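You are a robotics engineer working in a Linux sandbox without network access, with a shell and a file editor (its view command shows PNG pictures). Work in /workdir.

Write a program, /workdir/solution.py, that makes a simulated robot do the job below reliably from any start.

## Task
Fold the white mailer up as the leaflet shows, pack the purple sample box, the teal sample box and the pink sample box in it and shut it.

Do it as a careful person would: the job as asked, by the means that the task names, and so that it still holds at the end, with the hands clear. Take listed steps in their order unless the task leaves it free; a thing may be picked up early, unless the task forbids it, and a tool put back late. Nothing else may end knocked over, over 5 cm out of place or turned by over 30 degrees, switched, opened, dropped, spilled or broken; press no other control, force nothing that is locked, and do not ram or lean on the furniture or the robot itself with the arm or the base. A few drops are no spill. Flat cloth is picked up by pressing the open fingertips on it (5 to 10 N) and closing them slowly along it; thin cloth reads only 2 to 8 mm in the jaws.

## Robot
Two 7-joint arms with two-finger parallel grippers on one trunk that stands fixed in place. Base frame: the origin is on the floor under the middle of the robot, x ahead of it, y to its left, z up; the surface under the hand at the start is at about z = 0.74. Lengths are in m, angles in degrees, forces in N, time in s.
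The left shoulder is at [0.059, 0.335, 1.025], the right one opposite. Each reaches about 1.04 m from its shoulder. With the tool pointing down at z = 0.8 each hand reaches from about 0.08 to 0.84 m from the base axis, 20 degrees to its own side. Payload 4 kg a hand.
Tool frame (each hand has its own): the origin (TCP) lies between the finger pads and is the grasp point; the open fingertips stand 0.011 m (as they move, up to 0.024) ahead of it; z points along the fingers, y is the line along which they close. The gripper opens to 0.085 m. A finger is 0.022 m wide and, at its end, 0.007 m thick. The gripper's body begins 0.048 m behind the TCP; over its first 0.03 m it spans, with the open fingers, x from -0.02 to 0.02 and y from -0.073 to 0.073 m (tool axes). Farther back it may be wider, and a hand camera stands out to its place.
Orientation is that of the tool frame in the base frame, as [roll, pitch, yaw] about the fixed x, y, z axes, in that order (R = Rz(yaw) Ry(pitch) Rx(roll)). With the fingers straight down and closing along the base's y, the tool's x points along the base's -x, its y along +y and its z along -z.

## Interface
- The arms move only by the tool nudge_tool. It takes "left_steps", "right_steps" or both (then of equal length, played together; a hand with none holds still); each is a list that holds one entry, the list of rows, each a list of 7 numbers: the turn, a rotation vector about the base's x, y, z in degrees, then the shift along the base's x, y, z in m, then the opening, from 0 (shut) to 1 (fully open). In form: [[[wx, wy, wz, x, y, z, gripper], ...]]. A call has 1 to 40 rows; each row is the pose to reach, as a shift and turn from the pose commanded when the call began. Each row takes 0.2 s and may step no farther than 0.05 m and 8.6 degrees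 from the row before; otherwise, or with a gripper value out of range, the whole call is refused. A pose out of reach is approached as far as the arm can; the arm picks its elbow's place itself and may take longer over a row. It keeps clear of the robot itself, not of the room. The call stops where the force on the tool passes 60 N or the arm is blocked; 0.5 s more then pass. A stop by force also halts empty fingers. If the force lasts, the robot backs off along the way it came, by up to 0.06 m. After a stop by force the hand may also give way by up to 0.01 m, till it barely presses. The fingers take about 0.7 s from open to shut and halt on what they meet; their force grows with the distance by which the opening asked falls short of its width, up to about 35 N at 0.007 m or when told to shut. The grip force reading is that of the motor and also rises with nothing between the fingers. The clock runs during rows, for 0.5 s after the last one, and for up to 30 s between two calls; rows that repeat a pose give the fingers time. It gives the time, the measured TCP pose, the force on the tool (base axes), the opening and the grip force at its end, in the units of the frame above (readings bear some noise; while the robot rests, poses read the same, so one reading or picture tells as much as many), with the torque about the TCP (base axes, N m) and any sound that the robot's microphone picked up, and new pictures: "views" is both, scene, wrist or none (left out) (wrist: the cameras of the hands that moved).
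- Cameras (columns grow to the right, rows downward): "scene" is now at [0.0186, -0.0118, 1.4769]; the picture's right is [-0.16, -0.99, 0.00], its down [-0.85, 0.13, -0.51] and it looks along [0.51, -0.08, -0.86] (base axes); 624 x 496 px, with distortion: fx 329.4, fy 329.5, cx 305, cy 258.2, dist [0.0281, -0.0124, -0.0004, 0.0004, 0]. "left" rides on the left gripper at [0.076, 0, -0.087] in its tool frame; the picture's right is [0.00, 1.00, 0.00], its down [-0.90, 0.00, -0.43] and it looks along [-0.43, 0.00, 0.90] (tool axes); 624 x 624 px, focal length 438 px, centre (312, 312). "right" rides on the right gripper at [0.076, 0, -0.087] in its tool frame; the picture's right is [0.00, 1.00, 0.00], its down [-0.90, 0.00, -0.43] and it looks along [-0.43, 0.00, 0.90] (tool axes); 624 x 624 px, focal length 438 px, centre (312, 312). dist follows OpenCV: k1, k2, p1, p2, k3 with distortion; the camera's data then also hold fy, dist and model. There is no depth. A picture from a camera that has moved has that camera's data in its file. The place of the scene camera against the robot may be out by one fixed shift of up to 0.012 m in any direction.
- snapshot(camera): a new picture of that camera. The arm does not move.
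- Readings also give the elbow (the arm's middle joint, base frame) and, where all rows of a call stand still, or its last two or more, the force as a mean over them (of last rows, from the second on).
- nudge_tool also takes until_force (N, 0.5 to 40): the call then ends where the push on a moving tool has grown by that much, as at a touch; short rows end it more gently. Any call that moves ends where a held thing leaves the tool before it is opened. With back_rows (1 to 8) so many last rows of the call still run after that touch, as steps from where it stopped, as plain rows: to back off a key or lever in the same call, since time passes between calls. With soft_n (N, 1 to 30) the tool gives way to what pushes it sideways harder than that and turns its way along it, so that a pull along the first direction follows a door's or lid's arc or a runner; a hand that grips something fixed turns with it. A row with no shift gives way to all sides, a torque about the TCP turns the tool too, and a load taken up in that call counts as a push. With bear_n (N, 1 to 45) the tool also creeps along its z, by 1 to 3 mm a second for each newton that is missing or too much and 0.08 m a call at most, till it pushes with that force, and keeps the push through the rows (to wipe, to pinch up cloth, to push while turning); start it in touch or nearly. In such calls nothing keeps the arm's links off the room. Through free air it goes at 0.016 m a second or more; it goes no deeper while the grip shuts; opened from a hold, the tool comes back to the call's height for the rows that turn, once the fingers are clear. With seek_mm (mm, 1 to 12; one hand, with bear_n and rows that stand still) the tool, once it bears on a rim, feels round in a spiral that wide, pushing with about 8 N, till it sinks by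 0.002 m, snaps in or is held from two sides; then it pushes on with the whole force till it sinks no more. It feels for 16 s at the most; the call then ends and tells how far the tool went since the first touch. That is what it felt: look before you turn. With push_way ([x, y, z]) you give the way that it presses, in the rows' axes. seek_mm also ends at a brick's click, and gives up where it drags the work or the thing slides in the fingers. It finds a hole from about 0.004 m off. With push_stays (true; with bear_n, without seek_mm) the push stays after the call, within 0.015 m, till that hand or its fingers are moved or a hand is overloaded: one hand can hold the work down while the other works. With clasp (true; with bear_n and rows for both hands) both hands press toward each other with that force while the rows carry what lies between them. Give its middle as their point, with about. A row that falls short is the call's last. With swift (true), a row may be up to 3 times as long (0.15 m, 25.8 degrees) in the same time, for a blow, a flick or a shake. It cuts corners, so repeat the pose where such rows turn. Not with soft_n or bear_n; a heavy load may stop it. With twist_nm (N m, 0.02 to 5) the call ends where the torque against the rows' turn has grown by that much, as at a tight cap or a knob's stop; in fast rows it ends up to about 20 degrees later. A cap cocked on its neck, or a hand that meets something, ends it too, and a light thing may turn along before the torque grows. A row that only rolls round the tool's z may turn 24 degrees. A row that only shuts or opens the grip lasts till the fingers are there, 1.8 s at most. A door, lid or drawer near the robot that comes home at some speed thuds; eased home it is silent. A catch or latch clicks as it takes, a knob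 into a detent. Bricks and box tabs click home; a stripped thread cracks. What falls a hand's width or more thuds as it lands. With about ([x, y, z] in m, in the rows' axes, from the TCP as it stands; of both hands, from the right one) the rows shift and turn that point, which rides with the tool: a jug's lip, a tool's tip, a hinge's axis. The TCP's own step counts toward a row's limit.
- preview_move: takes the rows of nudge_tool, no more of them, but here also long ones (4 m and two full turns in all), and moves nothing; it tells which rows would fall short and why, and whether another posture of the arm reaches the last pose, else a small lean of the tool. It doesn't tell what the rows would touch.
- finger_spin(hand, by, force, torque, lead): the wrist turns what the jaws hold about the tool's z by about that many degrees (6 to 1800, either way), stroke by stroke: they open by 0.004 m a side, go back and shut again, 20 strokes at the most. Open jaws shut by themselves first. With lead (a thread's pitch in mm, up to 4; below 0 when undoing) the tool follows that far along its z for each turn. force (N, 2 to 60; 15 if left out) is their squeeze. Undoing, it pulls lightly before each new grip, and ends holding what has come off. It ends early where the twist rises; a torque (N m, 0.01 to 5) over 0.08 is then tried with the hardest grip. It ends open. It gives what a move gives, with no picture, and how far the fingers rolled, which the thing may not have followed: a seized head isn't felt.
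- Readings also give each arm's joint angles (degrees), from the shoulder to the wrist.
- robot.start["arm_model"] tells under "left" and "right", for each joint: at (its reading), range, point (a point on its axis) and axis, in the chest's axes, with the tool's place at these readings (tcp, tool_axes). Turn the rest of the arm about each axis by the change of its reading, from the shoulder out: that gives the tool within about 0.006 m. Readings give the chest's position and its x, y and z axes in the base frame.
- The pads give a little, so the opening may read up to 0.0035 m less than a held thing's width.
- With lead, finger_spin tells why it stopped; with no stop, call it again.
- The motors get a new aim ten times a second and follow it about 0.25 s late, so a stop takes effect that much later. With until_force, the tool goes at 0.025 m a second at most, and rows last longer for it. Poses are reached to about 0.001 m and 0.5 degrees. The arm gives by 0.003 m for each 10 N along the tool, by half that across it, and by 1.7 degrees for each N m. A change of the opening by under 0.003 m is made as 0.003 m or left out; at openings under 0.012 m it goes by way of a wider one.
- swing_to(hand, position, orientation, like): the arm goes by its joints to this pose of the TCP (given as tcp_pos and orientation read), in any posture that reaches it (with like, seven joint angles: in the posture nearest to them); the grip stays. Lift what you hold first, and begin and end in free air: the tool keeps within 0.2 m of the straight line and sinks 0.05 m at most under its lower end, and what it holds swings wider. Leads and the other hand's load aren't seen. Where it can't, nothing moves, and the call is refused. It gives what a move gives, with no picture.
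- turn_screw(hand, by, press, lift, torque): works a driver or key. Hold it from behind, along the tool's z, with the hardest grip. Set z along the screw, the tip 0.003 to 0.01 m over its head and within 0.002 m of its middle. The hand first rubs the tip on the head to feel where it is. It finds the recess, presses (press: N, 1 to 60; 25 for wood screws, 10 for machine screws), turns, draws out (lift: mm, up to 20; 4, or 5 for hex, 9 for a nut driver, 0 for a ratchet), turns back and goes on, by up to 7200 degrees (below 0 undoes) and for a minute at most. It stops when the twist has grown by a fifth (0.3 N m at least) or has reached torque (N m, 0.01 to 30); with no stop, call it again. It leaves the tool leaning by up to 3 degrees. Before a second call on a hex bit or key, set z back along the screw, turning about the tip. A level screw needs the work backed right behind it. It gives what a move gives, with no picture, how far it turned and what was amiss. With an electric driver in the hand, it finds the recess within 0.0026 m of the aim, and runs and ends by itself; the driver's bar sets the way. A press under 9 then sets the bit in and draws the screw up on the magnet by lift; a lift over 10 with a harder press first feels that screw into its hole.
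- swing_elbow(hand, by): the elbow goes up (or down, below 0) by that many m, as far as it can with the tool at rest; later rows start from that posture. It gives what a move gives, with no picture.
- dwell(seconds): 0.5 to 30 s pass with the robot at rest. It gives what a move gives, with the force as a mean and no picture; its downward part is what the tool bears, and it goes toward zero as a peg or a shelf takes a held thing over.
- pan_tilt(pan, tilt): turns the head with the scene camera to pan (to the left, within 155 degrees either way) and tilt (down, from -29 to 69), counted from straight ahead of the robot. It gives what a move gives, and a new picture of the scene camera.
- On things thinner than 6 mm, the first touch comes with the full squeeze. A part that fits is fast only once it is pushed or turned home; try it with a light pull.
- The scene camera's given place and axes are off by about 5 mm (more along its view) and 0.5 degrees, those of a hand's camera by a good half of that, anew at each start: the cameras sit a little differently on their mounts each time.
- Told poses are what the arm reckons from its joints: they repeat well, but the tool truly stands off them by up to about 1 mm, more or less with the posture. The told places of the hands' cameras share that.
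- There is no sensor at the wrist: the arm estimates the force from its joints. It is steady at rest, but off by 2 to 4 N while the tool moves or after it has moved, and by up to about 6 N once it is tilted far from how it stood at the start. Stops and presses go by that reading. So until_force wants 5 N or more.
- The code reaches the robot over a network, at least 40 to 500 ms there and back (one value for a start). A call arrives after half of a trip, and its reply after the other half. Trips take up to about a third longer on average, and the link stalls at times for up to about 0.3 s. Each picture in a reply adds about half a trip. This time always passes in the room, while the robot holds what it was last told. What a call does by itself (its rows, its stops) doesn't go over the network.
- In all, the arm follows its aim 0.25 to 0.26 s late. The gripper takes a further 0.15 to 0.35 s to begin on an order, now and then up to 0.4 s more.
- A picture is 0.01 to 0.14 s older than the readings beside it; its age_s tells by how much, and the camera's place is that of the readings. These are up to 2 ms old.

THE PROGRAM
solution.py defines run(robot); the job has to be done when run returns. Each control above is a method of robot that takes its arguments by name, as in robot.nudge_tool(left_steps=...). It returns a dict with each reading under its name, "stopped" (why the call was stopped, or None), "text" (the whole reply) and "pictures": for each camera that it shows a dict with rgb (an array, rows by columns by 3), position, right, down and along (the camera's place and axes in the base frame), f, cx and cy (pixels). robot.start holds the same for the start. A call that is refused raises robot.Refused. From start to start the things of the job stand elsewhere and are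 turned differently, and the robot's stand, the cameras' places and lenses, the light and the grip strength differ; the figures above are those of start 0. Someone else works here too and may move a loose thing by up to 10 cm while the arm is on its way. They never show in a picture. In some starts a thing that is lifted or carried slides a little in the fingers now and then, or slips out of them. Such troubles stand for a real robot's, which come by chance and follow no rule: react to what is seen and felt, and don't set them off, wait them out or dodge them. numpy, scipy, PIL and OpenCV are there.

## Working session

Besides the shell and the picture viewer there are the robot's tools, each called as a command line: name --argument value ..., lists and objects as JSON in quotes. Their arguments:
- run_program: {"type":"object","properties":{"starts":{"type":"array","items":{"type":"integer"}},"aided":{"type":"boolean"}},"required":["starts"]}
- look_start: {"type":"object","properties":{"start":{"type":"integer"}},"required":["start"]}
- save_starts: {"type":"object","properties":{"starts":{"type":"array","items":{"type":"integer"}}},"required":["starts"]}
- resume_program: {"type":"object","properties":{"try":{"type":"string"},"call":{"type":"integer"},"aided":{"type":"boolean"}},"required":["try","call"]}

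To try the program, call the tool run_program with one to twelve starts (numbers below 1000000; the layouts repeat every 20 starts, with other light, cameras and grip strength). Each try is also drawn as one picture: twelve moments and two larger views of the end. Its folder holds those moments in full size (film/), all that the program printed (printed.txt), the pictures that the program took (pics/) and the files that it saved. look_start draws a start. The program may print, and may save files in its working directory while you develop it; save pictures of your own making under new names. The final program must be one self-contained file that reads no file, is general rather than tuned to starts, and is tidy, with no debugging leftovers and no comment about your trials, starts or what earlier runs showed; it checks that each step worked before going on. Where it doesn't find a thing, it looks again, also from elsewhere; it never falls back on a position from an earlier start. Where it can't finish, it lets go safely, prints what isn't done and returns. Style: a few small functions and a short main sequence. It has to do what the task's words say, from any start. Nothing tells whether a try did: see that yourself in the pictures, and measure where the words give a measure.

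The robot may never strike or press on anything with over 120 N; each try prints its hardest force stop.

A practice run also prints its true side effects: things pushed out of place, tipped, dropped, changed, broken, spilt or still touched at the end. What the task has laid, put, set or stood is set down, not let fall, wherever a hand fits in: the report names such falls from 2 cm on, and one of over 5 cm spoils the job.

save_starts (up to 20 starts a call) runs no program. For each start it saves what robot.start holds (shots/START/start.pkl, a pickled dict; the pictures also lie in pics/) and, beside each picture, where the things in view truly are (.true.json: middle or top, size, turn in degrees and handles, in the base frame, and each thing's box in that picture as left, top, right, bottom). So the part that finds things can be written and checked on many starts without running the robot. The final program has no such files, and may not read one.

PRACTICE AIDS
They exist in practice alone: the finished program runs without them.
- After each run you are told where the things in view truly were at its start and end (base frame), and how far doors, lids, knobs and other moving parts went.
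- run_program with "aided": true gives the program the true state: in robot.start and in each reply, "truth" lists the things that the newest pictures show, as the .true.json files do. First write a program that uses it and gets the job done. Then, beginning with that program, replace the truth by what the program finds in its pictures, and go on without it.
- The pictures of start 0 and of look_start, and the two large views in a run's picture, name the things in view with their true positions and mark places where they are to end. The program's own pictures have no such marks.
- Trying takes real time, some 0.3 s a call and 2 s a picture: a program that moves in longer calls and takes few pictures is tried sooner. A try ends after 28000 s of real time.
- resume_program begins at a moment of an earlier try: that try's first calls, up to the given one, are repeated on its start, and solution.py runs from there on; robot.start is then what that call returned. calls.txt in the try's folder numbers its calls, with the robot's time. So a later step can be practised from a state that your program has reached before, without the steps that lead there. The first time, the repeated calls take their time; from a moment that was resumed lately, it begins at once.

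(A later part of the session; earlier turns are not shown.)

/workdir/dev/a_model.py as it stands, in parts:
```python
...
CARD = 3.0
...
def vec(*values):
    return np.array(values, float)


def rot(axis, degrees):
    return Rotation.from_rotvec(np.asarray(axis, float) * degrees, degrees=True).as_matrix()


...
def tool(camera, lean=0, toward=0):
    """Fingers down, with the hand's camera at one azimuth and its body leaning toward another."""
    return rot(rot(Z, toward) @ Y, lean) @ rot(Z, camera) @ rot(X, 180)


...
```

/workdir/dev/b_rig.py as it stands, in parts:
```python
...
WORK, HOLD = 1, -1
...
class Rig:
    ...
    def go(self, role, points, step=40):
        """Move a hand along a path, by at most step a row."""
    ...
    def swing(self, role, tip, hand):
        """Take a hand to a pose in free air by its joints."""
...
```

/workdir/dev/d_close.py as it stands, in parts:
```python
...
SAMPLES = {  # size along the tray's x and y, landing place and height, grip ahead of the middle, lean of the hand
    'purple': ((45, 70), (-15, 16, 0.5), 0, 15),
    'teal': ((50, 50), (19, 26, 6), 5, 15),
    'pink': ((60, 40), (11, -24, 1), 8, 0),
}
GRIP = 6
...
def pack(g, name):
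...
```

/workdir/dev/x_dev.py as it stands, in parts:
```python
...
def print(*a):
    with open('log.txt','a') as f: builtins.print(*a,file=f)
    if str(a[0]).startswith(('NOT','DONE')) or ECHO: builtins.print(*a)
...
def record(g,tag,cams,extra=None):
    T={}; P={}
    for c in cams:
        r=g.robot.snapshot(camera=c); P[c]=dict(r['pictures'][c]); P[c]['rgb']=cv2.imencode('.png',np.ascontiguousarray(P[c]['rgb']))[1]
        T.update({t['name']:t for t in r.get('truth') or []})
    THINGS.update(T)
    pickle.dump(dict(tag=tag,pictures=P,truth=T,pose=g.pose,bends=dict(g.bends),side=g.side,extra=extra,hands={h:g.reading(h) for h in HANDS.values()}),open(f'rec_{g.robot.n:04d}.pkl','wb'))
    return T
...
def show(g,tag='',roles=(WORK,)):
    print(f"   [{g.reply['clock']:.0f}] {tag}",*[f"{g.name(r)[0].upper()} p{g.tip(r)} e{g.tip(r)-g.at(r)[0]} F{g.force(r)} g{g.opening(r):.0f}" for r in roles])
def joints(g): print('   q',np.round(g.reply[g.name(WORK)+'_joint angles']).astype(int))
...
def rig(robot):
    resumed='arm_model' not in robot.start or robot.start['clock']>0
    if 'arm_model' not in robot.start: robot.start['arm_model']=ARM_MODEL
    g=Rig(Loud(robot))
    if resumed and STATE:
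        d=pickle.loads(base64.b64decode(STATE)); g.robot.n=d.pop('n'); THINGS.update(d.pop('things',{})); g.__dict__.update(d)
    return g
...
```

```bash
cd /workdir; cat dev/d_close.py dev/x_dev.py dev/e.py dev/mk dev/lg dev/res; cat dev/state.py
```

```text
# ---------------------------------------------------------------- packing

THICK = 17
SAMPLES = {  # size along the tray's x and y, landing place and height, grip ahead of the middle, lean of the hand
    'purple': ((45, 70), (-15, 16, 0.5), 0, 15),
    'teal': ((50, 50), (19, 26, 6), 5, 15),
    'pink': ((60, 40), (11, -24, 1), 8, 0),
}
GRIP = 6


def grips(name, middle, yaw):
    """The ways to take a sample: the fingertips' place and the hand's turn."""
    size, _, ahead, lean = SAMPLES[name]
    for turn in range(0, 360, 90 if size[0] == size[1] else 180):
        camera = yaw + turn + 270
        yield vec(*middle[:2], GRIP) + ahead * rot(Z, camera) @ X, tool(camera, lean, camera)


def awkwardness(g, tip, hand):
    """A grip is better if it is within reach, leaves the wrist unwound and keeps off the lid and the leaflet."""
    place, eased = g.to_base(WORK, tip, hand, 0)
    tilt = np.linalg.norm(rotvec(g.from_base(place, eased, 0)[1] @ hand.T))
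    wound = abs(g.arms[g.name(WORK)].inverse(place, eased, 25)[6])
    body = tip + [(100, 0, -113), (100, 0, -150), (-57, 0, -113), (0, 73, -70), (0, -73, -70), (80, 0, -190)] @ hand.T
    room = np.linalg.norm(np.maximum(abs(body) - (135, 62, 235), 0), axis=1).min()
    return tilt + max(0, wound - 150) + max(0, 45 - room) + 4 * eased[0, 0]


def pack(g, name):
    size, target, ahead, lean = SAMPLES[name]
    g.side = 1
    g.side = 1 if find_sample(g, name)[0][0] > 0 else -1
    ready(g, tool(90), tool(90))
    middle, yaw = find_sample(g, name)
    tip, hand = min(grips(name, middle, yaw), key=lambda grip: awkwardness(g, *grip))
    print(name, middle, round(yaw), [round(awkwardness(g,*q)) for q in grips(name, middle, yaw)])
    g.swing(WORK, [*tip[:2], 180], hand); joints(g)
    for height in (150, 60):
        g.go(WORK, [(tip + height * Z, hand, 85)]); record(g,f'{name}{height}',[g.name(WORK)])
        middle, yaw = find_sample(g, name)
        tip, hand = max(grips(name, middle, yaw), key=lambda grip: grip[1][:, 0] @ hand[:, 0])
    g.go(WORK, [(tip + 60 * Z, hand, min(85, size[0] + 30)), tip + 15 * Z])
    g.go(WORK, [tip], step=8)
    g.go(WORK, [(tip, hand, size[0] - 10)], step=8); show(g,'gripped'); record(g,name+'gripped',[g.name(WORK)])
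    g.go(WORK, [tip + 30 * Z, tip + 150 * Z]); show(g,'lifted')
    hand = tool(270, lean, 270)
    tip = vec(target[0] * g.side, target[1] - ahead, CARD + GRIP + target[2])
    g.swing(WORK, [210, -40, 150], hand); joints(g)
    g.go(WORK, [[tip[0], -40, 120]]); show(g,'carried'); record(g,name+'carried',[g.name(WORK)])
    g.go(WORK, [tip + vec(0, -8, 85), tip + vec(0, -3, 25)])
    g.go(WORK, [tip], step=5); show(g,'down')
    g.go(WORK, [(tip, hand, size[0] + 4)])
    if name == 'purple':
        g.go(WORK, [tip + 22 * Z, (vec(22 * g.side, tip[1], 35), hand, 0), [22 * g.side, tip[1], 15.5]], step=10)
        g.go(WORK, [[-11 * g.side, tip[1], 15.5]], step=4)
        g.go(WORK, [[-3 * g.side, tip[1], 18]])
    g.go(WORK, [g.at(WORK)[0] + vec(0, -6, 60), [0, -30, 150]]); record(g,name+'placed',[g.name(WORK)])
    g.go(WORK, [([100, -30, 200], tool(235))])
    look(g, {}); inside(g); mark(g,name)


# ---------------------------------------------------------------- shutting

def steady(g, hand):
    """Keep the tray from sliding: the holding hand bears on the far ridge, clear of the lid's way."""
    holder = tool(180, 25, 180)
    ready(g, hand, holder)
    g.go(HOLD, [([-110, -20, 110], holder, 40), [-93, -20, 72]])
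    g.go(HOLD, [[-93, -20, 47]], step=6); show(g,'steady',(HOLD,))


def behind_wing(bend):
    hand = blend(bend, [(0, 0, 18, 0), (60, 0, 20, -3), (110, 10, 14, -14), (160, 20, 5, -30)])
    bends = {'back': 89, 'lid': 10 * np.cos(np.radians(bend)), 'right wing': bend}
    return against('right wing', bends, (121, 172), hand), hand


def fold_wing(g):
    tip, hand = behind_wing(-25)
    steady(g, hand)
    g.go(WORK, [tip + vec(70, 0, 50), tip + 35 * X, tip] + [behind_wing(bend) for bend in range(-15, 166, 9)])
    g.wait(4)
    g.go(WORK, [behind_wing(bend) for bend in range(160, 109, -10)] + [behind_wing(110)[0] - 25 * Y, [110, -50, 150]])


def on_flap(lid, tuck, spot):
    """The fingertips bear on the tuck flap: on its edge while it points up, else with a corner on its face."""
    bends = {'back': 90, 'lid': lid, 'tuck': tuck}
    if lid + tuck < 90:
        return spot_on('tuck', bends, 0, 288) + 3 * Y
    return spot_on('tuck', bends, 0, spot) - 11 * Y


def crease_flap(g):
    """Bow the upright lid forward by the flap's edge, and press along the lid till the flap buckles over."""
    steady(g, tool(90))
    top = on_flap(g.bend('back') + g.bend('lid') - 90, g.bend('tuck'), 274)
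    g.go(WORK, [[200, 40, 270], top + 35 * Z, top + 6 * Z])
    g.go(WORK, [top - 4 * Z], step=3); show(g,'edge')
    path = [(4, 2, 4), (8, 5, 4), (9, 15, 4), (10, 25, 4), (11, 40, 2), (12, 60, 2), (12, 76, 2), (12, 88, 2), (10, 106, 2)]
    g.go(WORK, [on_flap(lid, tuck, 274) - depth * Z for lid, tuck, depth in path if tuck > g.bend('tuck')], step=4)
    g.wait(4)
    g.go(WORK, [on_flap(10, tuck, 274) for tuck in (95, 80)] + [[0, -20, 245]], step=10)


def on_lid(lid):
    return against('lid', {'back': 90, 'lid': lid}, (0, np.interp(lid, [20, 80], [212, 208])), tool(90))


def crease_lid(g):
    steady(g, tool(90))
    arc = [on_lid(lid) for lid in np.linspace(g.bend('lid') - 12, 86, 20)]
    g.go(WORK, [[200, 40, 250], [*arc[0][:2], 245]] + arc)
    g.wait(4); show(g,'lid down')
    g.go(WORK, [on_lid(lid) for lid in range(80, 44, -5)] + [on_lid(45) + 35 * Z])


def tuck_in(g):
    """Push the flap back under the lid till its edge is past the front wall, and draw it down behind that."""
    steady(g, tool(90))
    first = on_flap(g.bend('lid'), g.bend('tuck'), 268)
    path = [(60, 72), (60, 85), (58, 98), (55, 106), (54, 114), (59, 114), (65, 113), (70, 108)]
    g.go(WORK, [first + vec(120, 0, 65), first + 45 * Z, first + 5 * Z])
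    g.go(WORK, [first] + [on_flap(*bends, 268) for bends in path], step=5); show(g,'in')
    g.go(WORK, [g.at(WORK)[0] + vec(0, -15, 3), [0, -80, 160]], step=10)


def press_lid(g):
    ready(g, tool(90), tool(90))
    g.go(WORK, [[0, -20, 170], on_lid(60) + 10 * Z])
    g.go(WORK, [on_lid(lid) for lid in range(60, 91, 5)] + [on_lid(90) - 4 * Z], step=5)
    g.wait(4); show(g,'pressed')
    g.go(WORK, [on_lid(90) + 60 * Z])


def shut(g):
    for g.side in (-1, 1):
        until(g, lambda: g.bend('right wing') > 89, fold_wing, right_wing=97)
    g.side = nearer_side(g, 0, 0)
    until(g, lambda: g.bend('tuck') > 50, crease_flap, tuck=61, lid=4)
    until(g, lambda: g.bend('lid') > 42, crease_lid, lid=50)
    until(g, lambda: g.bend('tuck') > 85, tuck_in, lid=72, tuck=101)
    until(g, lambda: g.bend('lid') > 87, press_lid, lid=91, tuck=89)

# ---- development aids
import pickle,base64,builtins
def print(*a):
    with open('log.txt','a') as f: builtins.print(*a,file=f)
    if str(a[0]).startswith(('NOT','DONE')) or ECHO: builtins.print(*a)
ECHO=False
np.set_printoptions(precision=1,suppress=True,linewidth=200)
TN={'front wall':'front','back wall':'back','tuck flap':'tuck'}
def tname(n):
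    n=n[13:]; return TN.get(n,n.replace(' wall top',' top').replace(' wall','').replace('lid wing','wing'))
def abbr(n): return ''.join(w[0] for w in n.split()).upper() if ' ' in n else n
THINGS={}; VERBOSE=False
def parse(T):
    B={tname(n):t['now'] for n,t in T.items() if n.startswith('white mailer ') and 'now' in t}
    m=T.get('white mailer'); new=None
    if m:
        for n,t in T.items():
            if n.endswith(' ear') and n.split()[-2] not in B:
                a=np.array(t['axis']); a=a*np.sign(a[2]) if abs(a[2])>.3 else None
                if a is not None: B[n.split()[-2]]=np.degrees(np.arctan2(a[2],a@rot(Z,m['yaw'])[:,1]*(1 if 'back' in n else -1)))
        new=vec(m['centre'][0]*1000,m['centre'][1]*1000,m['yaw'])
    for side in HANDS.values():
        t=T.get(f'white mailer {side} wall top'); u=T.get(f'white mailer {side} inner wall')
        if side+' outer' not in B and m and (t or u):
            q=rot(Z,-m['yaw'])@(np.array((t or u)['pivot'])-m['centre'])*1000
            if not t: q-=7*vec(np.sign(q[0])*np.cos(np.radians(50+B.get(side+' top',40))),0,np.sin(np.radians(50+B.get(side+' top',40))))*(q[2]<58)+vec(-6.9*np.sign(q[0]),0,0)*(q[2]>=58)
            B[side+' outer']=np.degrees(np.arctan2(q[2],abs(q[0])-88.2))
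    P=[(np.array(T['white mailer '+n]['pivot'][:2])*1000,q) for n,q in (('left outer wall',(-88.3,0)),('right outer wall',(88.3,0)),('front wall',(0,-56.5)),('back wall',(0,56.4))) if 'white mailer '+n in T]
    ax=[np.degrees(np.arctan2(*(np.array(T['white mailer '+n]['axis'][:2])[::-1])))+d for n,d in (('left outer wall',-90),('right outer wall',90),('front wall',180),('back wall',0)) if 'white mailer '+n in T]
    if m:
        P+=[(new[:2].copy(),(0,0))]
        if ax: new[2]+=np.clip(np.mean([(a-new[2]+180)%360-180 for a in ax]),-.5,.5)*0.6
    elif ax: new=vec(0,0,np.mean([(a+270)%360-360+90 for a in ax])-0)
    if new is not None: new[:2]=np.mean([p-rot(Z,new[2])[:2,:2]@q for p,q in P],0)
    return new,B
def tell(g,tag,new,B,T):
    old=g.__dict__.setdefault('told',{}); m=T.get('white mailer',{})
    print('  T',tag,new,f"t{m.get('tilt')}" if m.get('tilt') else '',' '.join(f"{abbr(n)}={v:.0f}" for n,v in sorted(B.items()) if abs(v-old.get(n,0))>1.5)); old.update({n:v for n,v in B.items() if abs(v-old.get(n,0))>1.5})
def truth(g,tag=''):
    if not VERBOSE: return
    T={t['name']:t for t in g.robot.snapshot(camera='scene').get('truth') or []}
    if T: tell(g,tag,*parse(T),T)
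def record(g,tag,cams,extra=None):
    T={}; P={}
    for c in cams:
        r=g.robot.snapshot(camera=c); P[c]=dict(r['pictures'][c]); P[c]['rgb']=cv2.imencode('.png',np.ascontiguousarray(P[c]['rgb']))[1]
        T.update({t['name']:t for t in r.get('truth') or []})
    THINGS.update(T)
    pickle.dump(dict(tag=tag,pictures=P,truth=T,pose=g.pose,bends=dict(g.bends),side=g.side,extra=extra,hands={h:g.reading(h) for h in HANDS.values()}),open(f'rec_{g.robot.n:04d}.pkl','wb'))
    return T
def look(g,expected,camera=228):
    park(g,WORK,tool(camera)); park(g,HOLD)
    g.go(WORK,[[180,-10,280],([25,0,300],tool(camera),85)])
    T=record(g,'look',['scene',g.name(WORK)],expected); new,B=parse(T); tell(g,f"look {g.reply['clock']:.0f}s",new,B,T)
    g.bends.update(expected); g.bends.update(B)
    if new is not None: g.pose=new
def find_sample(g, name):
    t=THINGS[name+' sample box']
    turn, origin = g.frame()
    long = turn.T @ rot(Z, t['yaw'])[:,0]
    size = SAMPLES[name][0]
    return turn.T @ (np.array(t['centre'])*1000 - origin), np.degrees(np.arctan2(long[1], long[0])) + (90 if size[1] > size[0] else 0)
def inside(g):
    o=''
    for n in SAMPLES:
        t=THINGS.get(n+' sample box')
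        if t:
            q=rot(Z,-g.pose[2])@(np.array(t['centre'])*1000-vec(*g.pose[:2],740))
            if abs(q[0])<100 and abs(q[1])<70: o+=f" {n} {q} {round((t['yaw']-g.pose[2]+90)%180-90)} t{t['tilt']}"
    print('  IN',o)
def show(g,tag='',roles=(WORK,)):
    print(f"   [{g.reply['clock']:.0f}] {tag}",*[f"{g.name(r)[0].upper()} p{g.tip(r)} e{g.tip(r)-g.at(r)[0]} F{g.force(r)} g{g.opening(r):.0f}" for r in roles])
def joints(g): print('   q',np.round(g.reply[g.name(WORK)+'_joint angles']).astype(int))
class Loud:
    def __init__(s,r): s.r=r; s.start=r.start; s.Refused=r.Refused; s.n=0
    def __getattr__(s,k):
        def f(**a):
            r=getattr(s.r,k)(**a); s.n+=1
            extra=[l for l in r['text'].split('\n') if l.strip() and not l.startswith(('clock','left_','right_','chest','head','left joints','right joints','left joint','right joint')) and 'swing' not in l[:12]]
            extra=[l for l in extra if not l.startswith('stops so far')]
            if extra and k not in('snapshot','preview_move'): print(f'   ! {s.n} {k}',' | '.join(extra).replace('the commanded pose is now the measured one','RESET').replace('the held thing left the tool','LEFT').replace('approached as far as the arm can','')[:200])
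            return r
        return f
def rig(robot):
    resumed='arm_model' not in robot.start or robot.start['clock']>0
    if 'arm_model' not in robot.start: robot.start['arm_model']=ARM_MODEL
    g=Rig(Loud(robot))
    if resumed and STATE:
        d=pickle.loads(base64.b64decode(STATE)); g.robot.n=d.pop('n'); THINGS.update(d.pop('things',{})); g.__dict__.update(d)
    return g
def mark(g,tag):
    d={k:v for k,v in g.__dict__.items() if k not in('robot','reply','arms')}; d['n']=g.robot.n; d['things']={k:v for k,v in THINGS.items() if 'sample' in k}
    open('states.txt','a').write(f"{tag} {g.robot.n} {base64.b64encode(pickle.dumps(d)).decode()}\n")
    print(f'## {tag} {g.robot.n}')
ARM_MODEL={'left': {'at': [-6.16, 29.62, -39.26, 81.16, 18.81, 75.91, 145.96], 'range': [[-175.0, 175.0], [-126.0, 126.0], [-175.0, 175.0], [2.0, 145.0], [-175.0, 175.0], [-117.0, 117.0], [-175.0, 175.0]], 'point': [[0.06, 0.33, -0.1284], [0.0594, 0.3353, 0.0], [0.1621, 0.3528, 0.1829], [0.2625, 0.3587, 0.3678], [0.4271, 0.2404, 0.3188], [0.5122, 0.1828, 0.2929], [0.5119, 0.1828, 0.1255]], 'axis': [[0.0, 0.0, -1.0], [-0.1073, 0.9942, 0.0], [0.4914, 0.053, 0.8693], [0.464, 0.8288, -0.3128], [0.8038, -0.5423, -0.2445], [0.5593, 0.829, -0.0001], [-0.001, 0.0006, -1.0]], 'slides': [False, False, False, False, False, False, False], 'tcp': [0.5118, 0.1828, -0.0166], 'tool_axes': [[-1.0, -0.0006, 0.001], [-0.0006, 1.0, 0.0006], [-0.001, 0.0006, -1.0]]}, 'right': {'at': [-14.08, 31.9, -50.1, 84.35, 24.77, 75.3, 141.96], 'range': [[-175.0, 175.0], [-126.0, 126.0], [-175.0, 175.0], [2.0, 145.0], [-175.0, 175.0], [-117.0, 117.0], [-175.0, 175.0]], 'point': [[0.06, -0.33, -0.1284], [0.0587, -0.3352, 0.0], [0.165, -0.3684, 0.1786], [0.2698, -0.3905, 0.3598], [0.4256, -0.2613, 0.3095], [0.5061, -0.198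, 0.2826], [0.506, -0.1978, 0.1151]], 'axis': [[0.0, 0.0, 1.0], [0.2432, 0.97, 0.0], [-0.5126, 0.1285, -0.8489], [-0.4757, 0.7806, 0.4054], [-0.7618, -0.596, 0.2538], [-0.6162, 0.7876, 0.0003], [0.0001, -0.0002, 1.0]], 'slides': [False, False, False, False, False, False, False], 'tcp': [0.506, -0.1978, -0.0269], 'tool_axes': [[-1.0, 0.0, 0.0001], [0.0, 1.0, 0.0002], [-0.0001, 0.0002, -1.0]]}}
VERBOSE=True
def survey(g):
    g.pose=vec(400,0,-90)
    for role in (WORK,HOLD):
        tip,hand,gap=g.at(role); g.go(role,[[*tip[:2],max(tip[2],290)]])
    for role in (WORK,HOLD): g.swing(role,[role*300,-10,300],tool(90))
    T=record(g,'first',['scene']); g.pose=parse(T)[0]
    for g.side in (1,-1):
        look(g,{},55); look(g,{})
def run(robot):
    g=rig(robot)
    try:
        if not g.robot.n: survey(g); mark(g,'survey')
        fold_tray(g)
        for name in SAMPLES: pack(g,name)
        shut(g)
        print('DONE')
        ready(g,tool(90),tool(90))
    except (Failed,robot.Refused) as why: print('NOT DONE',why)
#!/bin/sh
cd /workdir; cat dev/a_model.py dev/b_rig.py dev/c_steps.py dev/d_close.py dev/x_dev.py dev/state.py "$@" > solution.py; python3 -c "import solution"
#!/bin/sh
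# dev/lg RUN FROM TO : compact log
sed -n "${2:-1},${3:-999}p" /workdir/runs/$1/log.txt | grep -v "LEFT; RESET$" | sed 's/  */ /g; s/\[ /[/g; s/ \]/]/g; s/nudge_tool //' | cut -c1-150
#!/bin/sh
# dev/res RUNDIR TAG [N]: embed the state saved at that mark
cd /workdir; grep "^$2 $3" runs/$1/states.txt | tail -1 | awk '{print "STATE=\"" $3 "\""}' > dev/state.py; grep "^$2 $3" runs/$1/states.txt | tail -1 | cut -d' ' -f1,2
STATE=""
```

run_program --starts '[2,11,5,0]' --aided true

```text
start 2: the program ran to its end; ended at 1693 s after 560 calls; force stops 0; side effects: none; picture: runs/063_start2/film.png
truly, at the start (base frame, m): white mailer middle [0.563, 0.008, 0.741], turned -74.0 degrees; purple sample box middle [0.797, 0.233, 0.748], turned 76.0 degrees; white mailer inside top [0.566, 0.009, 0.743], turned -74.0 degrees; teal sample box middle [0.698, 0.267, 0.748], turned -164.0 degrees; pink sample box middle [0.658, -0.263, 0.748], turned 46.0 degrees; white mailer left inner wall middle [0.51, 0.19, 0.741], turned to 0.0 degrees (shut 90.0, open 0.0); white mailer right front ear middle [0.51, -0.121, 0.741], turned to -0.0 degrees (shut 90.0, open 0.0); white mailer left wall top middle [0.52, 0.157, 0.741], turned to 0.0 degrees (shut 90.0, open 0.0); white mailer right wall top middle [0.606, -0.14, 0.741], turned to 0.0 degrees (shut 90.0, open 0.0); white mailer right outer wall middle [0.596, -0.107, 0.741], turned to -0.0 degrees (shut 90.0, open 0.0); white mailer right inner wall middle [0.615, -0.173, 0.741], turned to 0.0 degrees (shut 90.0, open 0.0); white mailer left outer wall middle [0.529, 0.124, 0.741], turned to -0.0 degrees (shut 90.0, open 0.0); white mailer front wall middle [0.478, -0.016, 0.741], turned to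 0.0 degrees (shut 90.0, open 0.0); white mailer left back ear middle [0.615, 0.138, 0.741], turned to 0.0 degrees (shut 90.0, open 0.0); white mailer right back ear middle [0.676, -0.073, 0.741], turned to 0.0 degrees (shut 90.0, open 0.0); white mailer left front ear middle [0.449, 0.09, 0.741], turned to -0.0 degrees (shut 90.0, open 0.0)
truly, at the end (base frame, m): white mailer middle [0.559, 0.033, 0.741], turned -78.0 degrees; white mailer left wall top middle [0.541, 0.116, 0.804], turned to 92.3 degrees (shut 90.0, open 0.0); white mailer right wall top middle [0.576, -0.051, 0.804], turned to 91.7 degrees (shut 90.0, open 0.0); white mailer left outer wall middle [0.541, 0.119, 0.773], turned to 89.6 degrees (shut 90.0, open 0.0); white mailer right outer wall middle [0.577, -0.054, 0.773], turned to 89.6 degrees (shut 90.0, open 0.0); white mailer right lid wing middle [0.575, -0.04, 0.78], turned to 95.9 degrees (shut 90.0, open 0.0); white mailer left front ear middle [0.51, 0.11, 0.772], turned to 89.5 degrees (shut 90.0, open 0.0); white mailer left lid wing middle [0.545, 0.105, 0.78], turned to 99.5 degrees (shut 90.0, open 0.0); white mailer right front ear middle [0.545, -0.057, 0.772], turned to 89.5 degrees (shut 90.0, open 0.0); white mailer left inner wall middle [0.542, 0.112, 0.773], turned to 87.1 degrees (shut 90.0, open 0.0); white mailer right inner wall middle [0.575, -0.047, 0.773], turned to 87.6 degrees (shut 90.0, open 0.0); white mailer lid middle [0.56, 0.033, 0.803], turned to 91.5 degrees (shut 90.0, open 0.0); white mailer tuck flap middle [0.506, 0.022, 0.773], turned to 88.0 degrees (shut 90.0, open 0.0); white mailer front wall middle [0.503, 0.021, 0.773], turned to 89.5 degrees (shut 90.0, open 0.0); white mailer back wall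 middle [0.614, 0.044, 0.773], turned to 90.4 degrees (shut 90.0, open 0.0); teal box middle [0.64, -0.47, 0.758], turned -90.0 degrees
truly, parts that move: white mailer left inner wall turns from 90 (shut) to 0 (open) degrees: 0 at the start, 0 to 110.9 on the way, 87.1 at the end; white mailer right front ear turns from 90 (shut) to 0 (open) degrees: -0 at the start, -16.4 to 156.9 on the way, 89.5 at the end; white mailer left wall top turns from 90 (shut) to 0 (open) degrees: 0 at the start, -0.4 to 98.8 on the way, 92.3 at the end; white mailer right wall top turns from 90 (shut) to 0 (open) degrees: 0 at the start, -0.7 to 94 on the way, 91.7 at the end; white mailer right outer wall turns from 90 (shut) to 0 (open) degrees: -0 at the start, -0.1 to 90.7 on the way, 89.6 at the end; white mailer right inner wall turns from 90 (shut) to 0 (open) degrees: 0 at the start, 0 to 108.2 on the way, 87.6 at the end; white mailer left outer wall turns from 90 (shut) to 0 (open) degrees: -0 at the start, -0.1 to 90.5 on the way, 89.6 at the end; white mailer front wall turns from 90 (shut) to 0 (open) degrees: 0 at the start, 0 to 144 on the way, 89.5 at the end
DONE

start 11: the program ran to its end; ended at 1695 s after 570 calls; force stops 0; side effects: none; picture: runs/063_start11/film.png
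truly, at the start (base frame, m): white mailer middle [0.472, -0.162, 0.741], turned -71.0 degrees; purple sample box middle [0.567, 0.172, 0.748], turned 108.0 degrees; white mailer inside top [0.476, -0.161, 0.743], turned -71.0 degrees; teal sample box middle [0.731, 0.076, 0.748], turned -20.0 degrees; pink sample box middle [0.734, -0.282, 0.748], turned -11.0 degrees; white mailer right outer wall middle [0.51, -0.276, 0.741], turned to -0.0 degrees (shut 90.0, open 0.0); white mailer right front ear middle [0.425, -0.294, 0.741], turned to -0.0 degrees (shut 90.0, open 0.0); white mailer right wall top middle [0.521, -0.309, 0.741], turned to 0.0 degrees (shut 90.0, open 0.0); white mailer right inner wall middle [0.532, -0.342, 0.741], turned to 0.0 degrees (shut 90.0, open 0.0); white mailer front wall middle [0.389, -0.191, 0.741], turned to 0.0 degrees (shut 90.0, open 0.0); white mailer right back ear middle [0.589, -0.239, 0.741], turned to 0.0 degrees (shut 90.0, open 0.0); white mailer back wall middle [0.555, -0.134, 0.741], turned to -0.0 degrees (shut 90.0, open 0.0); white mailer right lid wing middle [0.67, -0.202, 0.741], turned to 0.0 degrees (shut 90.0, open 0.0); white mailer left inner wall middle [0.411, 0.017, 0.741], turned to 0.0 degrees (shut 90.0, open 0.0); white mailer left front ear middle [0.355, -0.086, 0.741], turned to -0.0 degrees (shut 90.0, open 0.0); white mailer left back ear middle [0.519, -0.031, 0.741], turned to 0.0 degrees (shut 90.0, open 0.0)
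truly, at the end (base frame, m): white mailer middle [0.485, -0.146, 0.741], turned -75.0 degrees; purple sample box middle [0.494, -0.115, 0.751], turned -166.0 degrees; white mailer inside top [0.489, -0.145, 0.743], turned -75.0 degrees; teal sample box middle [0.516, -0.161, 0.751], turned -75.0 degrees; pink sample box middle [0.47, -0.166, 0.761], turned -76.0 degrees; white mailer left wall top middle [0.462, -0.064, 0.804], turned to 92.6 degrees (shut 90.0, open 0.0); white mailer right wall top middle [0.507, -0.228, 0.804], turned to 93.0 degrees (shut 90.0, open 0.0); white mailer left outer wall middle [0.461, -0.061, 0.773], turned to 89.6 degrees (shut 90.0, open 0.0); white mailer right outer wall middle [0.508, -0.232, 0.773], turned to 89.6 degrees (shut 90.0, open 0.0); white mailer left lid wing middle [0.467, -0.074, 0.779], turned to 97.1 degrees (shut 90.0, open 0.0); white mailer left front ear middle [0.432, -0.072, 0.772], turned to 89.5 degrees (shut 90.0, open 0.0); white mailer left inner wall middle [0.463, -0.068, 0.773], turned to 86.8 degrees (shut 90.0, open 0.0); white mailer right front ear middle [0.477, -0.237, 0.772], turned to 89.5 degrees (shut 90.0, open 0.0); white mailer right lid wing middle [0.505, -0.217, 0.779], turned to 98.3 degrees (shut 90.0, open 0.0); white mailer right inner wall middle [0.506, -0.225, 0.773], turned to 86.4 degrees (shut 90.0, open 0.0); teal box middle [0.59, -0.52, 0.758], turned -90.0 degrees
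truly, parts that move: white mailer right outer wall turns from 90 (shut) to 0 (open) degrees: -0 at the start, -0 to 90.6 on the way, 89.6 at the end; white mailer right front ear turns from 90 (shut) to 0 (open) degrees: -0 at the start, -20.1 to 155.4 on the way, 89.5 at the end; white mailer right wall top turns from 90 (shut) to 0 (open) degrees: 0 at the start, -0.8 to 94.9 on the way, 93 at the end; white mailer right inner wall turns from 90 (shut) to 0 (open) degrees: 0 at the start, 0 to 109.7 on the way, 86.4 at the end; white mailer front wall turns from 90 (shut) to 0 (open) degrees: 0 at the start, 0 to 145.4 on the way, 89.6 at the end; white mailer right back ear turns from 90 (shut) to 0 (open) degrees: 0 at the start, -2.2 to 140.6 on the way, 89.5 at the end; white mailer back wall turns from 90 (shut) to 0 (open) degrees: -0 at the start, -0 to 92.4 on the way, 90.8 at the end; white mailer right lid wing turns from 90 (shut) to 0 (open) degrees: 0 at the start, -1.4 to 169.2 on the way, 98.3 at the end
DONE

start 5: the program ran to its end; ended at 1486 s after 571 calls; force stops 0; side effects: none; picture: runs/063_start5/film.png
truly, at the start (base frame, m): white mailer middle [0.415, -0.044, 0.741], turned -98.0 degrees; purple sample box middle [0.525, 0.21, 0.748], turned -73.0 degrees; white mailer inside top [0.419, -0.045, 0.743], turned -98.0 degrees; teal sample box middle [0.714, 0.06, 0.748], turned -88.0 degrees; pink sample box middle [0.493, -0.244, 0.748], turned -85.0 degrees; white mailer left inner wall middle [0.441, 0.143, 0.741], turned to 0.0 degrees (shut 90.0, open 0.0); white mailer right back ear middle [0.487, -0.165, 0.741], turned to 0.0 degrees (shut 90.0, open 0.0); white mailer right lid wing middle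 [0.575, -0.167, 0.741], turned to 0.0 degrees (shut 90.0, open 0.0); white mailer left wall top middle [0.436, 0.109, 0.741], turned to 0.0 degrees (shut 90.0, open 0.0); white mailer right wall top middle [0.395, -0.198, 0.741], turned to -0.0 degrees (shut 90.0, open 0.0); white mailer right outer wall middle [0.399, -0.163, 0.741], turned to -0.0 degrees (shut 90.0, open 0.0); white mailer right inner wall middle [0.39, -0.232, 0.741], turned to 0.0 degrees (shut 90.0, open 0.0); white mailer left outer wall middle [0.432, 0.074, 0.741], turned to -0.0 degrees (shut 90.0, open 0.0); white mailer left back ear middle [0.516, 0.053, 0.741], turned to 0.0 degrees (shut 90.0, open 0.0); white mailer back wall middle [0.503, -0.056, 0.741], turned to -0.0 degrees (shut 90.0, open 0.0); white mailer lid middle [0.588, -0.068, 0.741], turned to -0.0 degrees (shut 90.0, open 0.0)
truly, at the end (base frame, m): white mailer middle [0.439, -0.053, 0.741], turned -97.0 degrees; purple sample box middle [0.459, -0.015, 0.751], turned -8.0 degrees; white mailer inside top [0.443, -0.054, 0.743], turned -97.0 degrees; teal sample box middle [0.463, -0.076, 0.751], turned -97.0 degrees; pink sample box middle [0.414, -0.063, 0.751], turned 83.0 degrees; white mailer left wall top middle [0.449, 0.031, 0.804], turned to 92.7 degrees (shut 90.0, open 0.0); white mailer right wall top middle [0.428, -0.138, 0.804], turned to 91.5 degrees (shut 90.0, open 0.0); white mailer left outer wall middle [0.45, 0.035, 0.773], turned to 89.6 degrees (shut 90.0, open 0.0); white mailer right outer wall middle [0.428, -0.141, 0.773], turned to 89.6 degrees (shut 90.0, open 0.0); white mailer left lid wing middle [0.449, 0.02, 0.78], turned to 96.3 degrees (shut 90.0, open 0.0); white mailer left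 front ear middle [0.418, 0.035, 0.772], turned to 89.5 degrees (shut 90.0, open 0.0); white mailer right lid wing middle [0.431, -0.127, 0.78], turned to 96.5 degrees (shut 90.0, open 0.0); white mailer left inner wall middle [0.449, 0.027, 0.773], turned to 86.7 degrees (shut 90.0, open 0.0); white mailer right front ear middle [0.397, -0.134, 0.772], turned to 89.5 degrees (shut 90.0, open 0.0); white mailer right inner wall middle [0.429, -0.134, 0.773], turned to 87.8 degrees (shut 90.0, open 0.0); white mailer lid middle [0.44, -0.053, 0.803], turned to 91.5 degrees (shut 90.0, open 0.0)
truly, parts that move: white mailer left inner wall turns from 90 (shut) to 0 (open) degrees: 0 at the start, 0 to 107 on the way, 86.7 at the end; white mailer right back ear turns from 90 (shut) to 0 (open) degrees: 0 at the start, -1.3 to 139.4 on the way, 89.5 at the end; white mailer right lid wing turns from 90 (shut) to 0 (open) degrees: 0 at the start, -1.4 to 167.1 on the way, 96.5 at the end; white mailer left wall top turns from 90 (shut) to 0 (open) degrees: 0 at the start, -0.5 to 98.5 on the way, 92.7 at the end; white mailer right wall top turns from 90 (shut) to 0 (open) degrees: -0 at the start, -0.4 to 94.1 on the way, 91.5 at the end; white mailer right outer wall turns from 90 (shut) to 0 (open) degrees: -0 at the start, -0.1 to 91 on the way, 89.6 at the end; white mailer right inner wall turns from 90 (shut) to 0 (open) degrees: 0 at the start, 0 to 110.3 on the way, 87.8 at the end; white mailer left outer wall turns from 90 (shut) to 0 (open) degrees: -0 at the start, -0.1 to 90.5 on the way, 89.6 at the end
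DONE

start 0: the program ran to its end; ended at 1491 s after 541 calls; force stops 0; side effects: none; picture: runs/063_start0/film.png
truly, at the start (base frame, m): white mailer middle [0.348, -0.003, 0.741], turned -114.0 degrees; purple sample box middle [0.557, 0.227, 0.748], turned -35.0 degrees; white mailer inside top [0.352, -0.005, 0.743], turned -114.0 degrees; teal sample box middle [0.587, 0.12, 0.748], turned 122.0 degrees; pink sample box middle [0.464, -0.257, 0.748], turned -82.0 degrees; white mailer right lid wing middle [0.466, -0.167, 0.741], turned to 0.0 degrees (shut 90.0, open 0.0); white mailer left inner wall middle [0.426, 0.169, 0.741], turned to 0.0 degrees (shut 90.0, open 0.0); white mailer tuck flap middle [0.583, -0.109, 0.741], turned to -0.0 degrees (shut 90.0, open 0.0); white mailer lid middle [0.507, -0.075, 0.741], turned to -0.0 degrees (shut 90.0, open 0.0); white mailer left wall top middle [0.412, 0.138, 0.741], turned to 0.0 degrees (shut 90.0, open 0.0); white mailer right back ear middle [0.382, -0.139, 0.741], turned to 0.0 degrees (shut 90.0, open 0.0); white mailer left back ear middle [0.472, 0.061, 0.741], turned to 0.0 degrees (shut 90.0, open 0.0); white mailer left outer wall middle [0.398, 0.106, 0.741], turned to -0.0 degrees (shut 90.0, open 0.0); white mailer back wall middle [0.429, -0.04, 0.741], turned to -0.0 degrees (shut 90.0, open 0.0); white mailer left lid wing middle [0.549, 0.016, 0.741], turned to 0.0 degrees (shut 90.0, open 0.0); white mailer left front ear middle [0.314, 0.132, 0.741], turned to -0.0 degrees (shut 90.0, open 0.0)
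truly, at the end (base frame, m): white mailer middle [0.367, -0.01, 0.741], turned -110.0 degrees; purple sample box middle [0.397, 0.025, 0.751], turned 160.0 degrees; white mailer inside top [0.371, -0.011, 0.743], turned -110.0 degrees; teal sample box middle [0.386, -0.037, 0.751], turned -20.0 degrees; pink sample box middle [0.342, -0.012, 0.751], turned -110.0 degrees; white mailer left wall top middle [0.396, 0.071, 0.804], turned to 92.6 degrees (shut 90.0, open 0.0); white mailer right wall top middle [0.338, -0.09, 0.804], turned to 91.9 degrees (shut 90.0, open 0.0); white mailer left outer wall middle [0.397, 0.074, 0.773], turned to 89.6 degrees (shut 90.0, open 0.0); white mailer right outer wall middle [0.337, -0.093, 0.773], turned to 89.6 degrees (shut 90.0, open 0.0); white mailer left front ear middle [0.366, 0.081, 0.772], turned to 89.5 degrees (shut 90.0, open 0.0); white mailer right lid wing middle [0.343, -0.08, 0.779], turned to 97.0 degrees (shut 90.0, open 0.0); white mailer left lid wing middle [0.393, 0.059, 0.78], turned to 100.0 degrees (shut 90.0, open 0.0); white mailer left inner wall middle [0.395, 0.067, 0.773], turned to 86.7 degrees (shut 90.0, open 0.0); white mailer right front ear middle [0.308, -0.079, 0.772], turned to 89.5 degrees (shut 90.0, open 0.0); white mailer right inner wall middle [0.339, -0.086, 0.773], turned to 87.5 degrees (shut 90.0, open 0.0); white mailer lid middle [0.368, -0.01, 0.803], turned to 91.5 degrees (shut 90.0, open 0.0)
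truly, parts that move: white mailer right lid wing turns from 90 (shut) to 0 (open) degrees: 0 at the start, -1.4 to 168.6 on the way, 97 at the end; white mailer left inner wall turns from 90 (shut) to 0 (open) degrees: 0 at the start, 0 to 108.7 on the way, 86.7 at the end; white mailer tuck flap turns from 90 (shut) to 0 (open) degrees: -0 at the start, -1.8 to 104.3 on the way, 88.1 at the end; white mailer lid turns from 90 (shut) to 0 (open) degrees: -0 at the start, -6.1 to 91.5 on the way, 91.5 at the end; white mailer left wall top turns from 90 (shut) to 0 (open) degrees: 0 at the start, -0.4 to 98.8 on the way, 92.6 at the end; white mailer right back ear turns from 90 (shut) to 0 (open) degrees: 0 at the start, -1.3 to 140.7 on the way, 89.5 at the end; white mailer left back ear turns from 90 (shut) to 0 (open) degrees: 0 at the start, -1.9 to 142.1 on the way, 89.5 at the end; white mailer left outer wall turns from 90 (shut) to 0 (open) degrees: -0 at the start, -0.1 to 90.5 on the way, 89.6 at the end
DONE
```

```bash
cd /workdir; cp -r dev dev_063; for s in 2 11 5 0; do echo == $s; grep -E "^##|cut short| IN |stop" runs/063_start$s/log.txt | grep -v "LEFT; RESET$" | cut -c1-140 | tr '\n' ';' ; echo; done
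```

```text
== 2
## survey 33;## raise_front-1 59;## push_front-1 82;## lift_back-1 104;## push_back-1 125;## fold_ears1 162;## fold_ears-1 202;## right_back-1 224;## raise_side1 248;   [838] stop L p[-86.1  15.7  35.4] e[0.4 0.8 8.7] F[-1.9 -5.6 14.7] g3;## roll_side1 296;## raise_side-1 321;## roll_side-1 365;  IN  purple [-21.8  16.3  11. ] -90 t0;## purple 398;  IN  purple [-21.   16.8  11. ] 89 t0 teal [21.3 26.6 21. ] 89 t23;## teal 428;  IN  purple [-22.   19.1  11. ] 89 t0 teal [21.1 27.8 21. ] 88 t22 pink [ 11.1 -29.3  21. ] 0 t34;## pink 458;## fold_wing-1 474;## fold_wing1 490;## crease_flap-1 508;## crease_lid-1 524;## tuck_in-1 541;## press_lid-1 556;
== 11
## survey 33;## raise_front-1 54;## push_front-1 76;## push_front-1 98;## lift_back-1 119;## push_back-1 141;## fold_ears1 179;## fold_ears-1 216;## right_back-1 236;## raise_side1 260;   [867] stop L p[-84.8  15.4  34.1] e[ 1.6  0.4 10.1] F[-3.4 -0.6 16.1] g3;## roll_side1 309;## raise_side-1 332;## roll_side-1 375;  IN  purple [-26.5  14.9  11. ] 88 t0;## purple 408;  IN  purple [-27.3  14.1  11. ] 89 t0 teal [23.1 26.3 11. ] -1 t0;## teal 438;  IN  purple [-27.5  16.9  11. ] 89 t0 teal [22.2 26.2 11. ] -1 t0 pink [ 12.6 -20.8  22. ] 1 t21;## pink 468;## fold_wing-1 485;## fold_wing1 501;## crease_flap1 519;## crease_lid1 535;## tuck_in1 551;## press_lid1 566;
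== 5
## survey 33;## raise_front-1 54;## push_front-1 74;## push_front-1 96;## lift_back1 117;## push_back1 138;## fold_ears-1 175;## fold_ears1 212;## right_back1 231;## raise_side1 254;   [758] stop L p[-85.4  15.3  35.5] e[1.  0.4 9.4] F[-1.9 -5.2 18.2] g3;## roll_side1 302;## raise_side-1 325;## roll_side-1 372;  IN  purple [-38.5  16.   11. ] -90 t0;## purple 405;  IN  purple [-39.5  15.5  11. ] -90 t0 teal [19.6 26.1 11. ] 0 t0;## teal 435;  IN  purple [-40.4  15.2  11. ] 89 t0 teal [19.7 26.  11. ] 0 t0 pink [ 11.8 -23.7  11. ] 0 t0;## pink 465;## fold_wing-1 483;## fold_wing1 499;## crease_flap1 518;## crease_lid1 535;## tuck_in1 552;## press_lid1 567;
== 0
## survey 33;## raise_front1 54;## push_front1 76;## lift_back1 97;## push_back1 116;## fold_ears-1 153;## fold_ears1 190;## right_back1 210;## raise_side1 233;   [730] stop L p[-86.4  14.7  34.5] e[ 0.1 -0.3  7.2] F[-1.4 -4.7 17.5] g3;## roll_side1 280;## raise_side-1 302;## roll_side-1 342;  IN  purple [-38.6  16.5  11. ] -90 t0;## purple 375;  IN  purple [-43.1  16.9  11. ] 89 t0 teal [19.4 27.1 11. ] 89 t0;## teal 405;  IN  purple [-43.3  16.7  11. ] 89 t0 teal [19.3 26.9 11. ] 89 t0 pink [ 10.8 -23.5  11. ] 0 t0;## pink 435;## fold_wing-1 452;## fold_wing1 469;## crease_flap1 488;## crease_lid1 505;## tuck_in1 522;## press_lid1 537;
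```

```bash
cd /workdir; grep -E "T look" runs/063_start11/log.txt | cut -c1-170; echo; grep -n "## purple" runs/063_start11/log.txt; sed -n '/## purple/,/## pink/p' runs/063_start11/log.txt | cut -c1-150
```

```text
  T look 32s [ 471.8 -162.4  -71.2]  
  T look 51s [ 471.8 -162.4  -71.2]  
  T look 66s [ 471.8 -162.4  -71.2]  
  T look 84s [ 471.8 -162.4  -71.2]  
  T look 151s [ 470.2 -164.   -71.2]  front=52
  T look 216s [ 482.6 -161.   -74.9]  front=83 LFE=-1 RFE=-1
  T look 280s [ 483.2 -161.   -74.9]  front=86 LFE=-7 RFE=-7
  T look 366s [ 482.9 -162.2  -76.1]  back=38
  T look 444s [ 482.9 -162.2  -76.1]  back=77 lid=1
  T look 561s [ 484.9 -160.8  -75.7]  RFE=91
  T look 677s [ 486.1 -160.7  -75.7]  
  T look 747s [ 485.6 -161.2  -75.7]  back=78 LFE=91 lid=1
  T look 829s [ 485.9 -161.3  -75.7]  back=76 RI=28 RO=49
  T look 955s [ 487.  -160.1  -74.9]  front=88 LBE=82 RI=86 RT=94
  T look 1036s [ 485.1 -159.9  -75. ]  LI=28 LO=48
  T look 1147s [ 480.9 -160.1  -76.1]  LI=86 LT=93
  T look 1216s [ 479.  -148.3  -76.1]  
  T look 1273s [ 478.9 -147.9  -76.1]  
  T look 1344s [ 479.2 -147.8  -76.1]  
  T look 1406s [ 478.  -140.6  -76.1]  LO=89 LW=97 lid=-1
  T look 1467s [ 481.4 -142.7  -75.3]  RW=98
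  T look 1530s [ 482.8 -144.   -75. ]  lid=6 tuck=61
  T look 1586s [ 484.1 -145.3  -75. ]  back=91 lid=50
  T look 1641s [ 485. -146.  -75.]  lid=72 tuck=102
  T look 1683s [ 484.9 -145.9  -74.9]  lid=92

127:## purple 408
## purple 408
teal [157.  298.7   8. ] 124 [2, 20, 0, 7]
   q [ 24  64 -24  23  37  92  79]
   [1245] gripped L p[152.2 295.5   6.1] e[-0.6 -0.3  0.1] F[ 2.8  1.  -3.7] g49
   [1247] lifted L p[153.  294.8 155.9] e[ 0.1 -1.1 -0.1] F[ 1.3  1.1 -1.5] g49
   q [ 31  24 -27 109  34  49  88]
   [1254] carried L p[-18.8 -39.2 120.1] e[0.2 0.8 0.1] F[ 1.9 -0.2 -1.1] g49
   [1259] down L p[-20.6  21.   21.5] e[-1.6 -0.   6.5] F[ 1.8 -2.   6.2] g49
  T look 1273s [ 478.9 -147.9  -76.1]  
  IN  purple [-27.3  14.1  11. ] 89 t0 teal [23.1 26.3 11. ] -1 t0
## teal 438
pink [191.6 215.3   8. ] 65 [-1, 1]
   q [  -2   60  -25   29   21   93 -110]
   [1301] gripped R p[199.1 212.5   6.5] e[0.2 0.5 0.5] F[ 1.   0.1 -0.3] g58
   [1304] lifted R p[198.7 212.  156.7] e[-0.1  0.1  0.7] F[ 3.8 -1.6 -0.4] g58
   q [ -21   28  -24  100   13   55 -174]
   [1310] carried R p[ 10.7 -39.4 120.1] e[-0.3  0.6  0.1] F[ 3.6 -0.5 -0.8] g58
   [1314] down R p[ 10.6 -32.   22.7] e[-0.4  0.  12.7] F[ 4.  -9.1 29.1] g58
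  T look 1344s [ 479.2 -147.8  -76.1]  
  IN  purple [-27.5  16.9  11. ] 89 t0 teal [22.2 26.2 11. ] -1 t0 pink [ 12.6 -20.8  22. ] 1 t21
## pink 468
```

```bash
cd /workdir; python3 - <<'EOF'
s=open('dev/d_close.py').read()
a=s.index("SAMPLES = {"); b=s.index("GRIP = 6")
s=s[:a]+'''SAMPLES = {  # size and place along the tray's x and y, grip ahead of the middle, the hand's lean forward and inward
    'purple': ((45, 70), (-39, 16), 0, 15, 20),
    'teal': ((50, 50), (33, 26), 5, 15, 12),
    'pink': ((60, 40), (22, -24), 10, -4, 10),
}
'''+s[b:]
s=s.replace("size, _, ahead, lean = SAMPLES[name]\n    for turn","size, _, ahead, lean, _ = SAMPLES[name]\n    for turn")
s=s.replace("size, target, ahead, lean = SAMPLES[name]","size, target, ahead, lean, inward = SAMPLES[name]")
a=s.index("    hand = tool(270, lean, 270)\n    tip = vec(target"); b=s.index("    g.go(WORK, [([100, -30, 200]")
s=s[:a]+'''    outward = np.sign(target[0] * g.side)
    tilt = rot(Y, -outward * inward)
    edge = vec(target[0] * g.side - outward * size[0] / 2, target[1], CARD + 1.5)
    tip, hand = edge + tilt @ vec(outward * size[0] / 2, -ahead, GRIP), tilt @ tool(270, lean, 270)
    g.swing(WORK, [210, -40, 150], tool(270, lean, 270)); joints(g)
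    g.go(WORK, [([tip[0], -40, 125], hand)]); show(g,'carried'); record(g,name+'carried',[g.name(WORK)])
    g.go(WORK, [tip + vec(-6 * outward, -8, 85), tip + vec(0, -3, 25)])
    g.go(WORK, [tip], step=5); show(g,'down')
    g.go(WORK, [(tip + outward * X, hand, size[0] + 6)])
    g.go(WORK, [tip - 20 * hand[:, 2]], step=5)
    g.go(WORK, [tip - 80 * hand[:, 2], [0, -30, 150]]); record(g,name+'placed',[g.name(WORK)])
'''+s[b:]
open('dev/d_close.py','w').write(s)
EOF
cat > dev/t1.py <<'EOF'
VERBOSE=False
def run(robot):
    g=rig(robot)
    try:
        for name in SAMPLES: pack(g,name)
        print('DONE')
    except (Failed,robot.Refused) as why: print('NOT DONE',why)
EOF
dev/res 063_start2 roll_side-1; dev/mk dev/t1.py
```

```text
roll_side-1 365
```

resume_program --try "063_start2" --call 365 --aided true

```text
start 2: the program ran to its end; ended at 1317 s after 93 calls; force stops 0; side effects: none; picture: runs/064_start2/film.png
truly, at the start (base frame, m): white mailer middle [0.563, 0.008, 0.741], turned -74.0 degrees; purple sample box middle [0.797, 0.233, 0.748], turned 76.0 degrees; white mailer inside top [0.566, 0.009, 0.743], turned -74.0 degrees; teal sample box middle [0.698, 0.267, 0.748], turned -164.0 degrees; pink sample box middle [0.658, -0.263, 0.748], turned 46.0 degrees; white mailer left inner wall middle [0.51, 0.19, 0.741], turned to 0.0 degrees (shut 90.0, open 0.0); white mailer right front ear middle [0.51, -0.121, 0.741], turned to -0.0 degrees (shut 90.0, open 0.0); white mailer left wall top middle [0.52, 0.157, 0.741], turned to 0.0 degrees (shut 90.0, open 0.0); white mailer right wall top middle [0.606, -0.14, 0.741], turned to 0.0 degrees (shut 90.0, open 0.0); white mailer right outer wall middle [0.596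, -0.107, 0.741], turned to -0.0 degrees (shut 90.0, open 0.0); white mailer right inner wall middle [0.615, -0.173, 0.741], turned to 0.0 degrees (shut 90.0, open 0.0); white mailer left outer wall middle [0.529, 0.124, 0.741], turned to -0.0 degrees (shut 90.0, open 0.0); white mailer front wall middle [0.478, -0.016, 0.741], turned to 0.0 degrees (shut 90.0, open 0.0); white mailer left back ear middle [0.615, 0.138, 0.741], turned to 0.0 degrees (shut 90.0, open 0.0); white mailer right back ear middle [0.676, -0.073, 0.741], turned to 0.0 degrees (shut 90.0, open 0.0); white mailer left front ear middle [0.449, 0.09, 0.741], turned to -0.0 degrees (shut 90.0, open 0.0)
truly, at the end (base frame, m): white mailer middle [0.553, 0.013, 0.741], turned -80.0 degrees; purple sample box middle [0.563, 0.055, 0.751], turned 10.0 degrees; white mailer inside top [0.557, 0.013, 0.743], turned -80.0 degrees; teal sample box middle [0.585, -0.015, 0.751], turned -170.0 degrees; pink sample box middle [0.535, -0.012, 0.751], turned 100.0 degrees; white mailer tuck flap middle [0.61, 0.023, 0.942], turned to 0.8 degrees (shut 90.0, open 0.0); white mailer lid middle [0.61, 0.023, 0.859], turned to 0.2 degrees (shut 90.0, open 0.0); white mailer left lid wing middle [0.592, 0.121, 0.86], turned to 0.1 degrees (shut 90.0, open 0.0); white mailer right lid wing middle [0.627, -0.076, 0.86], turned to 0.1 degrees (shut 90.0, open 0.0); white mailer left wall top middle [0.538, 0.097, 0.804], turned to 92.8 degrees (shut 90.0, open 0.0); white mailer right wall top middle [0.567, -0.071, 0.804], turned to 92.6 degrees (shut 90.0, open 0.0); white mailer left outer wall middle [0.538, 0.1, 0.773], turned to 89.6 degrees (shut 90.0, open 0.0); white mailer left front ear middle [0.507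, 0.091, 0.772], turned to 89.5 degrees (shut 90.0, open 0.0); white mailer left inner wall middle [0.539, 0.093, 0.773], turned to 86.5 degrees (shut 90.0, open 0.0); white mailer right inner wall middle [0.567, -0.067, 0.773], turned to 86.8 degrees (shut 90.0, open 0.0); white mailer back wall middle [0.609, 0.022, 0.773], turned to 89.3 degrees (shut 90.0, open 0.0)
truly, parts that move: white mailer left inner wall turns from 90 (shut) to 0 (open) degrees: 0 at the start, 0 to 110.9 on the way, 86.5 at the end; white mailer right front ear turns from 90 (shut) to 0 (open) degrees: -0 at the start, -16.4 to 156.9 on the way, 89.5 at the end; white mailer left wall top turns from 90 (shut) to 0 (open) degrees: 0 at the start, -0.4 to 98.8 on the way, 92.8 at the end; white mailer right wall top turns from 90 (shut) to 0 (open) degrees: 0 at the start, -0.7 to 94 on the way, 92.6 at the end; white mailer right outer wall turns from 90 (shut) to 0 (open) degrees: -0 at the start, -0.1 to 90.7 on the way, 89.6 at the end; white mailer right inner wall turns from 90 (shut) to 0 (open) degrees: 0 at the start, 0 to 108.2 on the way, 86.8 at the end; white mailer left outer wall turns from 90 (shut) to 0 (open) degrees: -0 at the start, -0.1 to 90.5 on the way, 89.6 at the end; white mailer front wall turns from 90 (shut) to 0 (open) degrees: 0 at the start, 0 to 144 on the way, 89.1 at the end
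DONE
```

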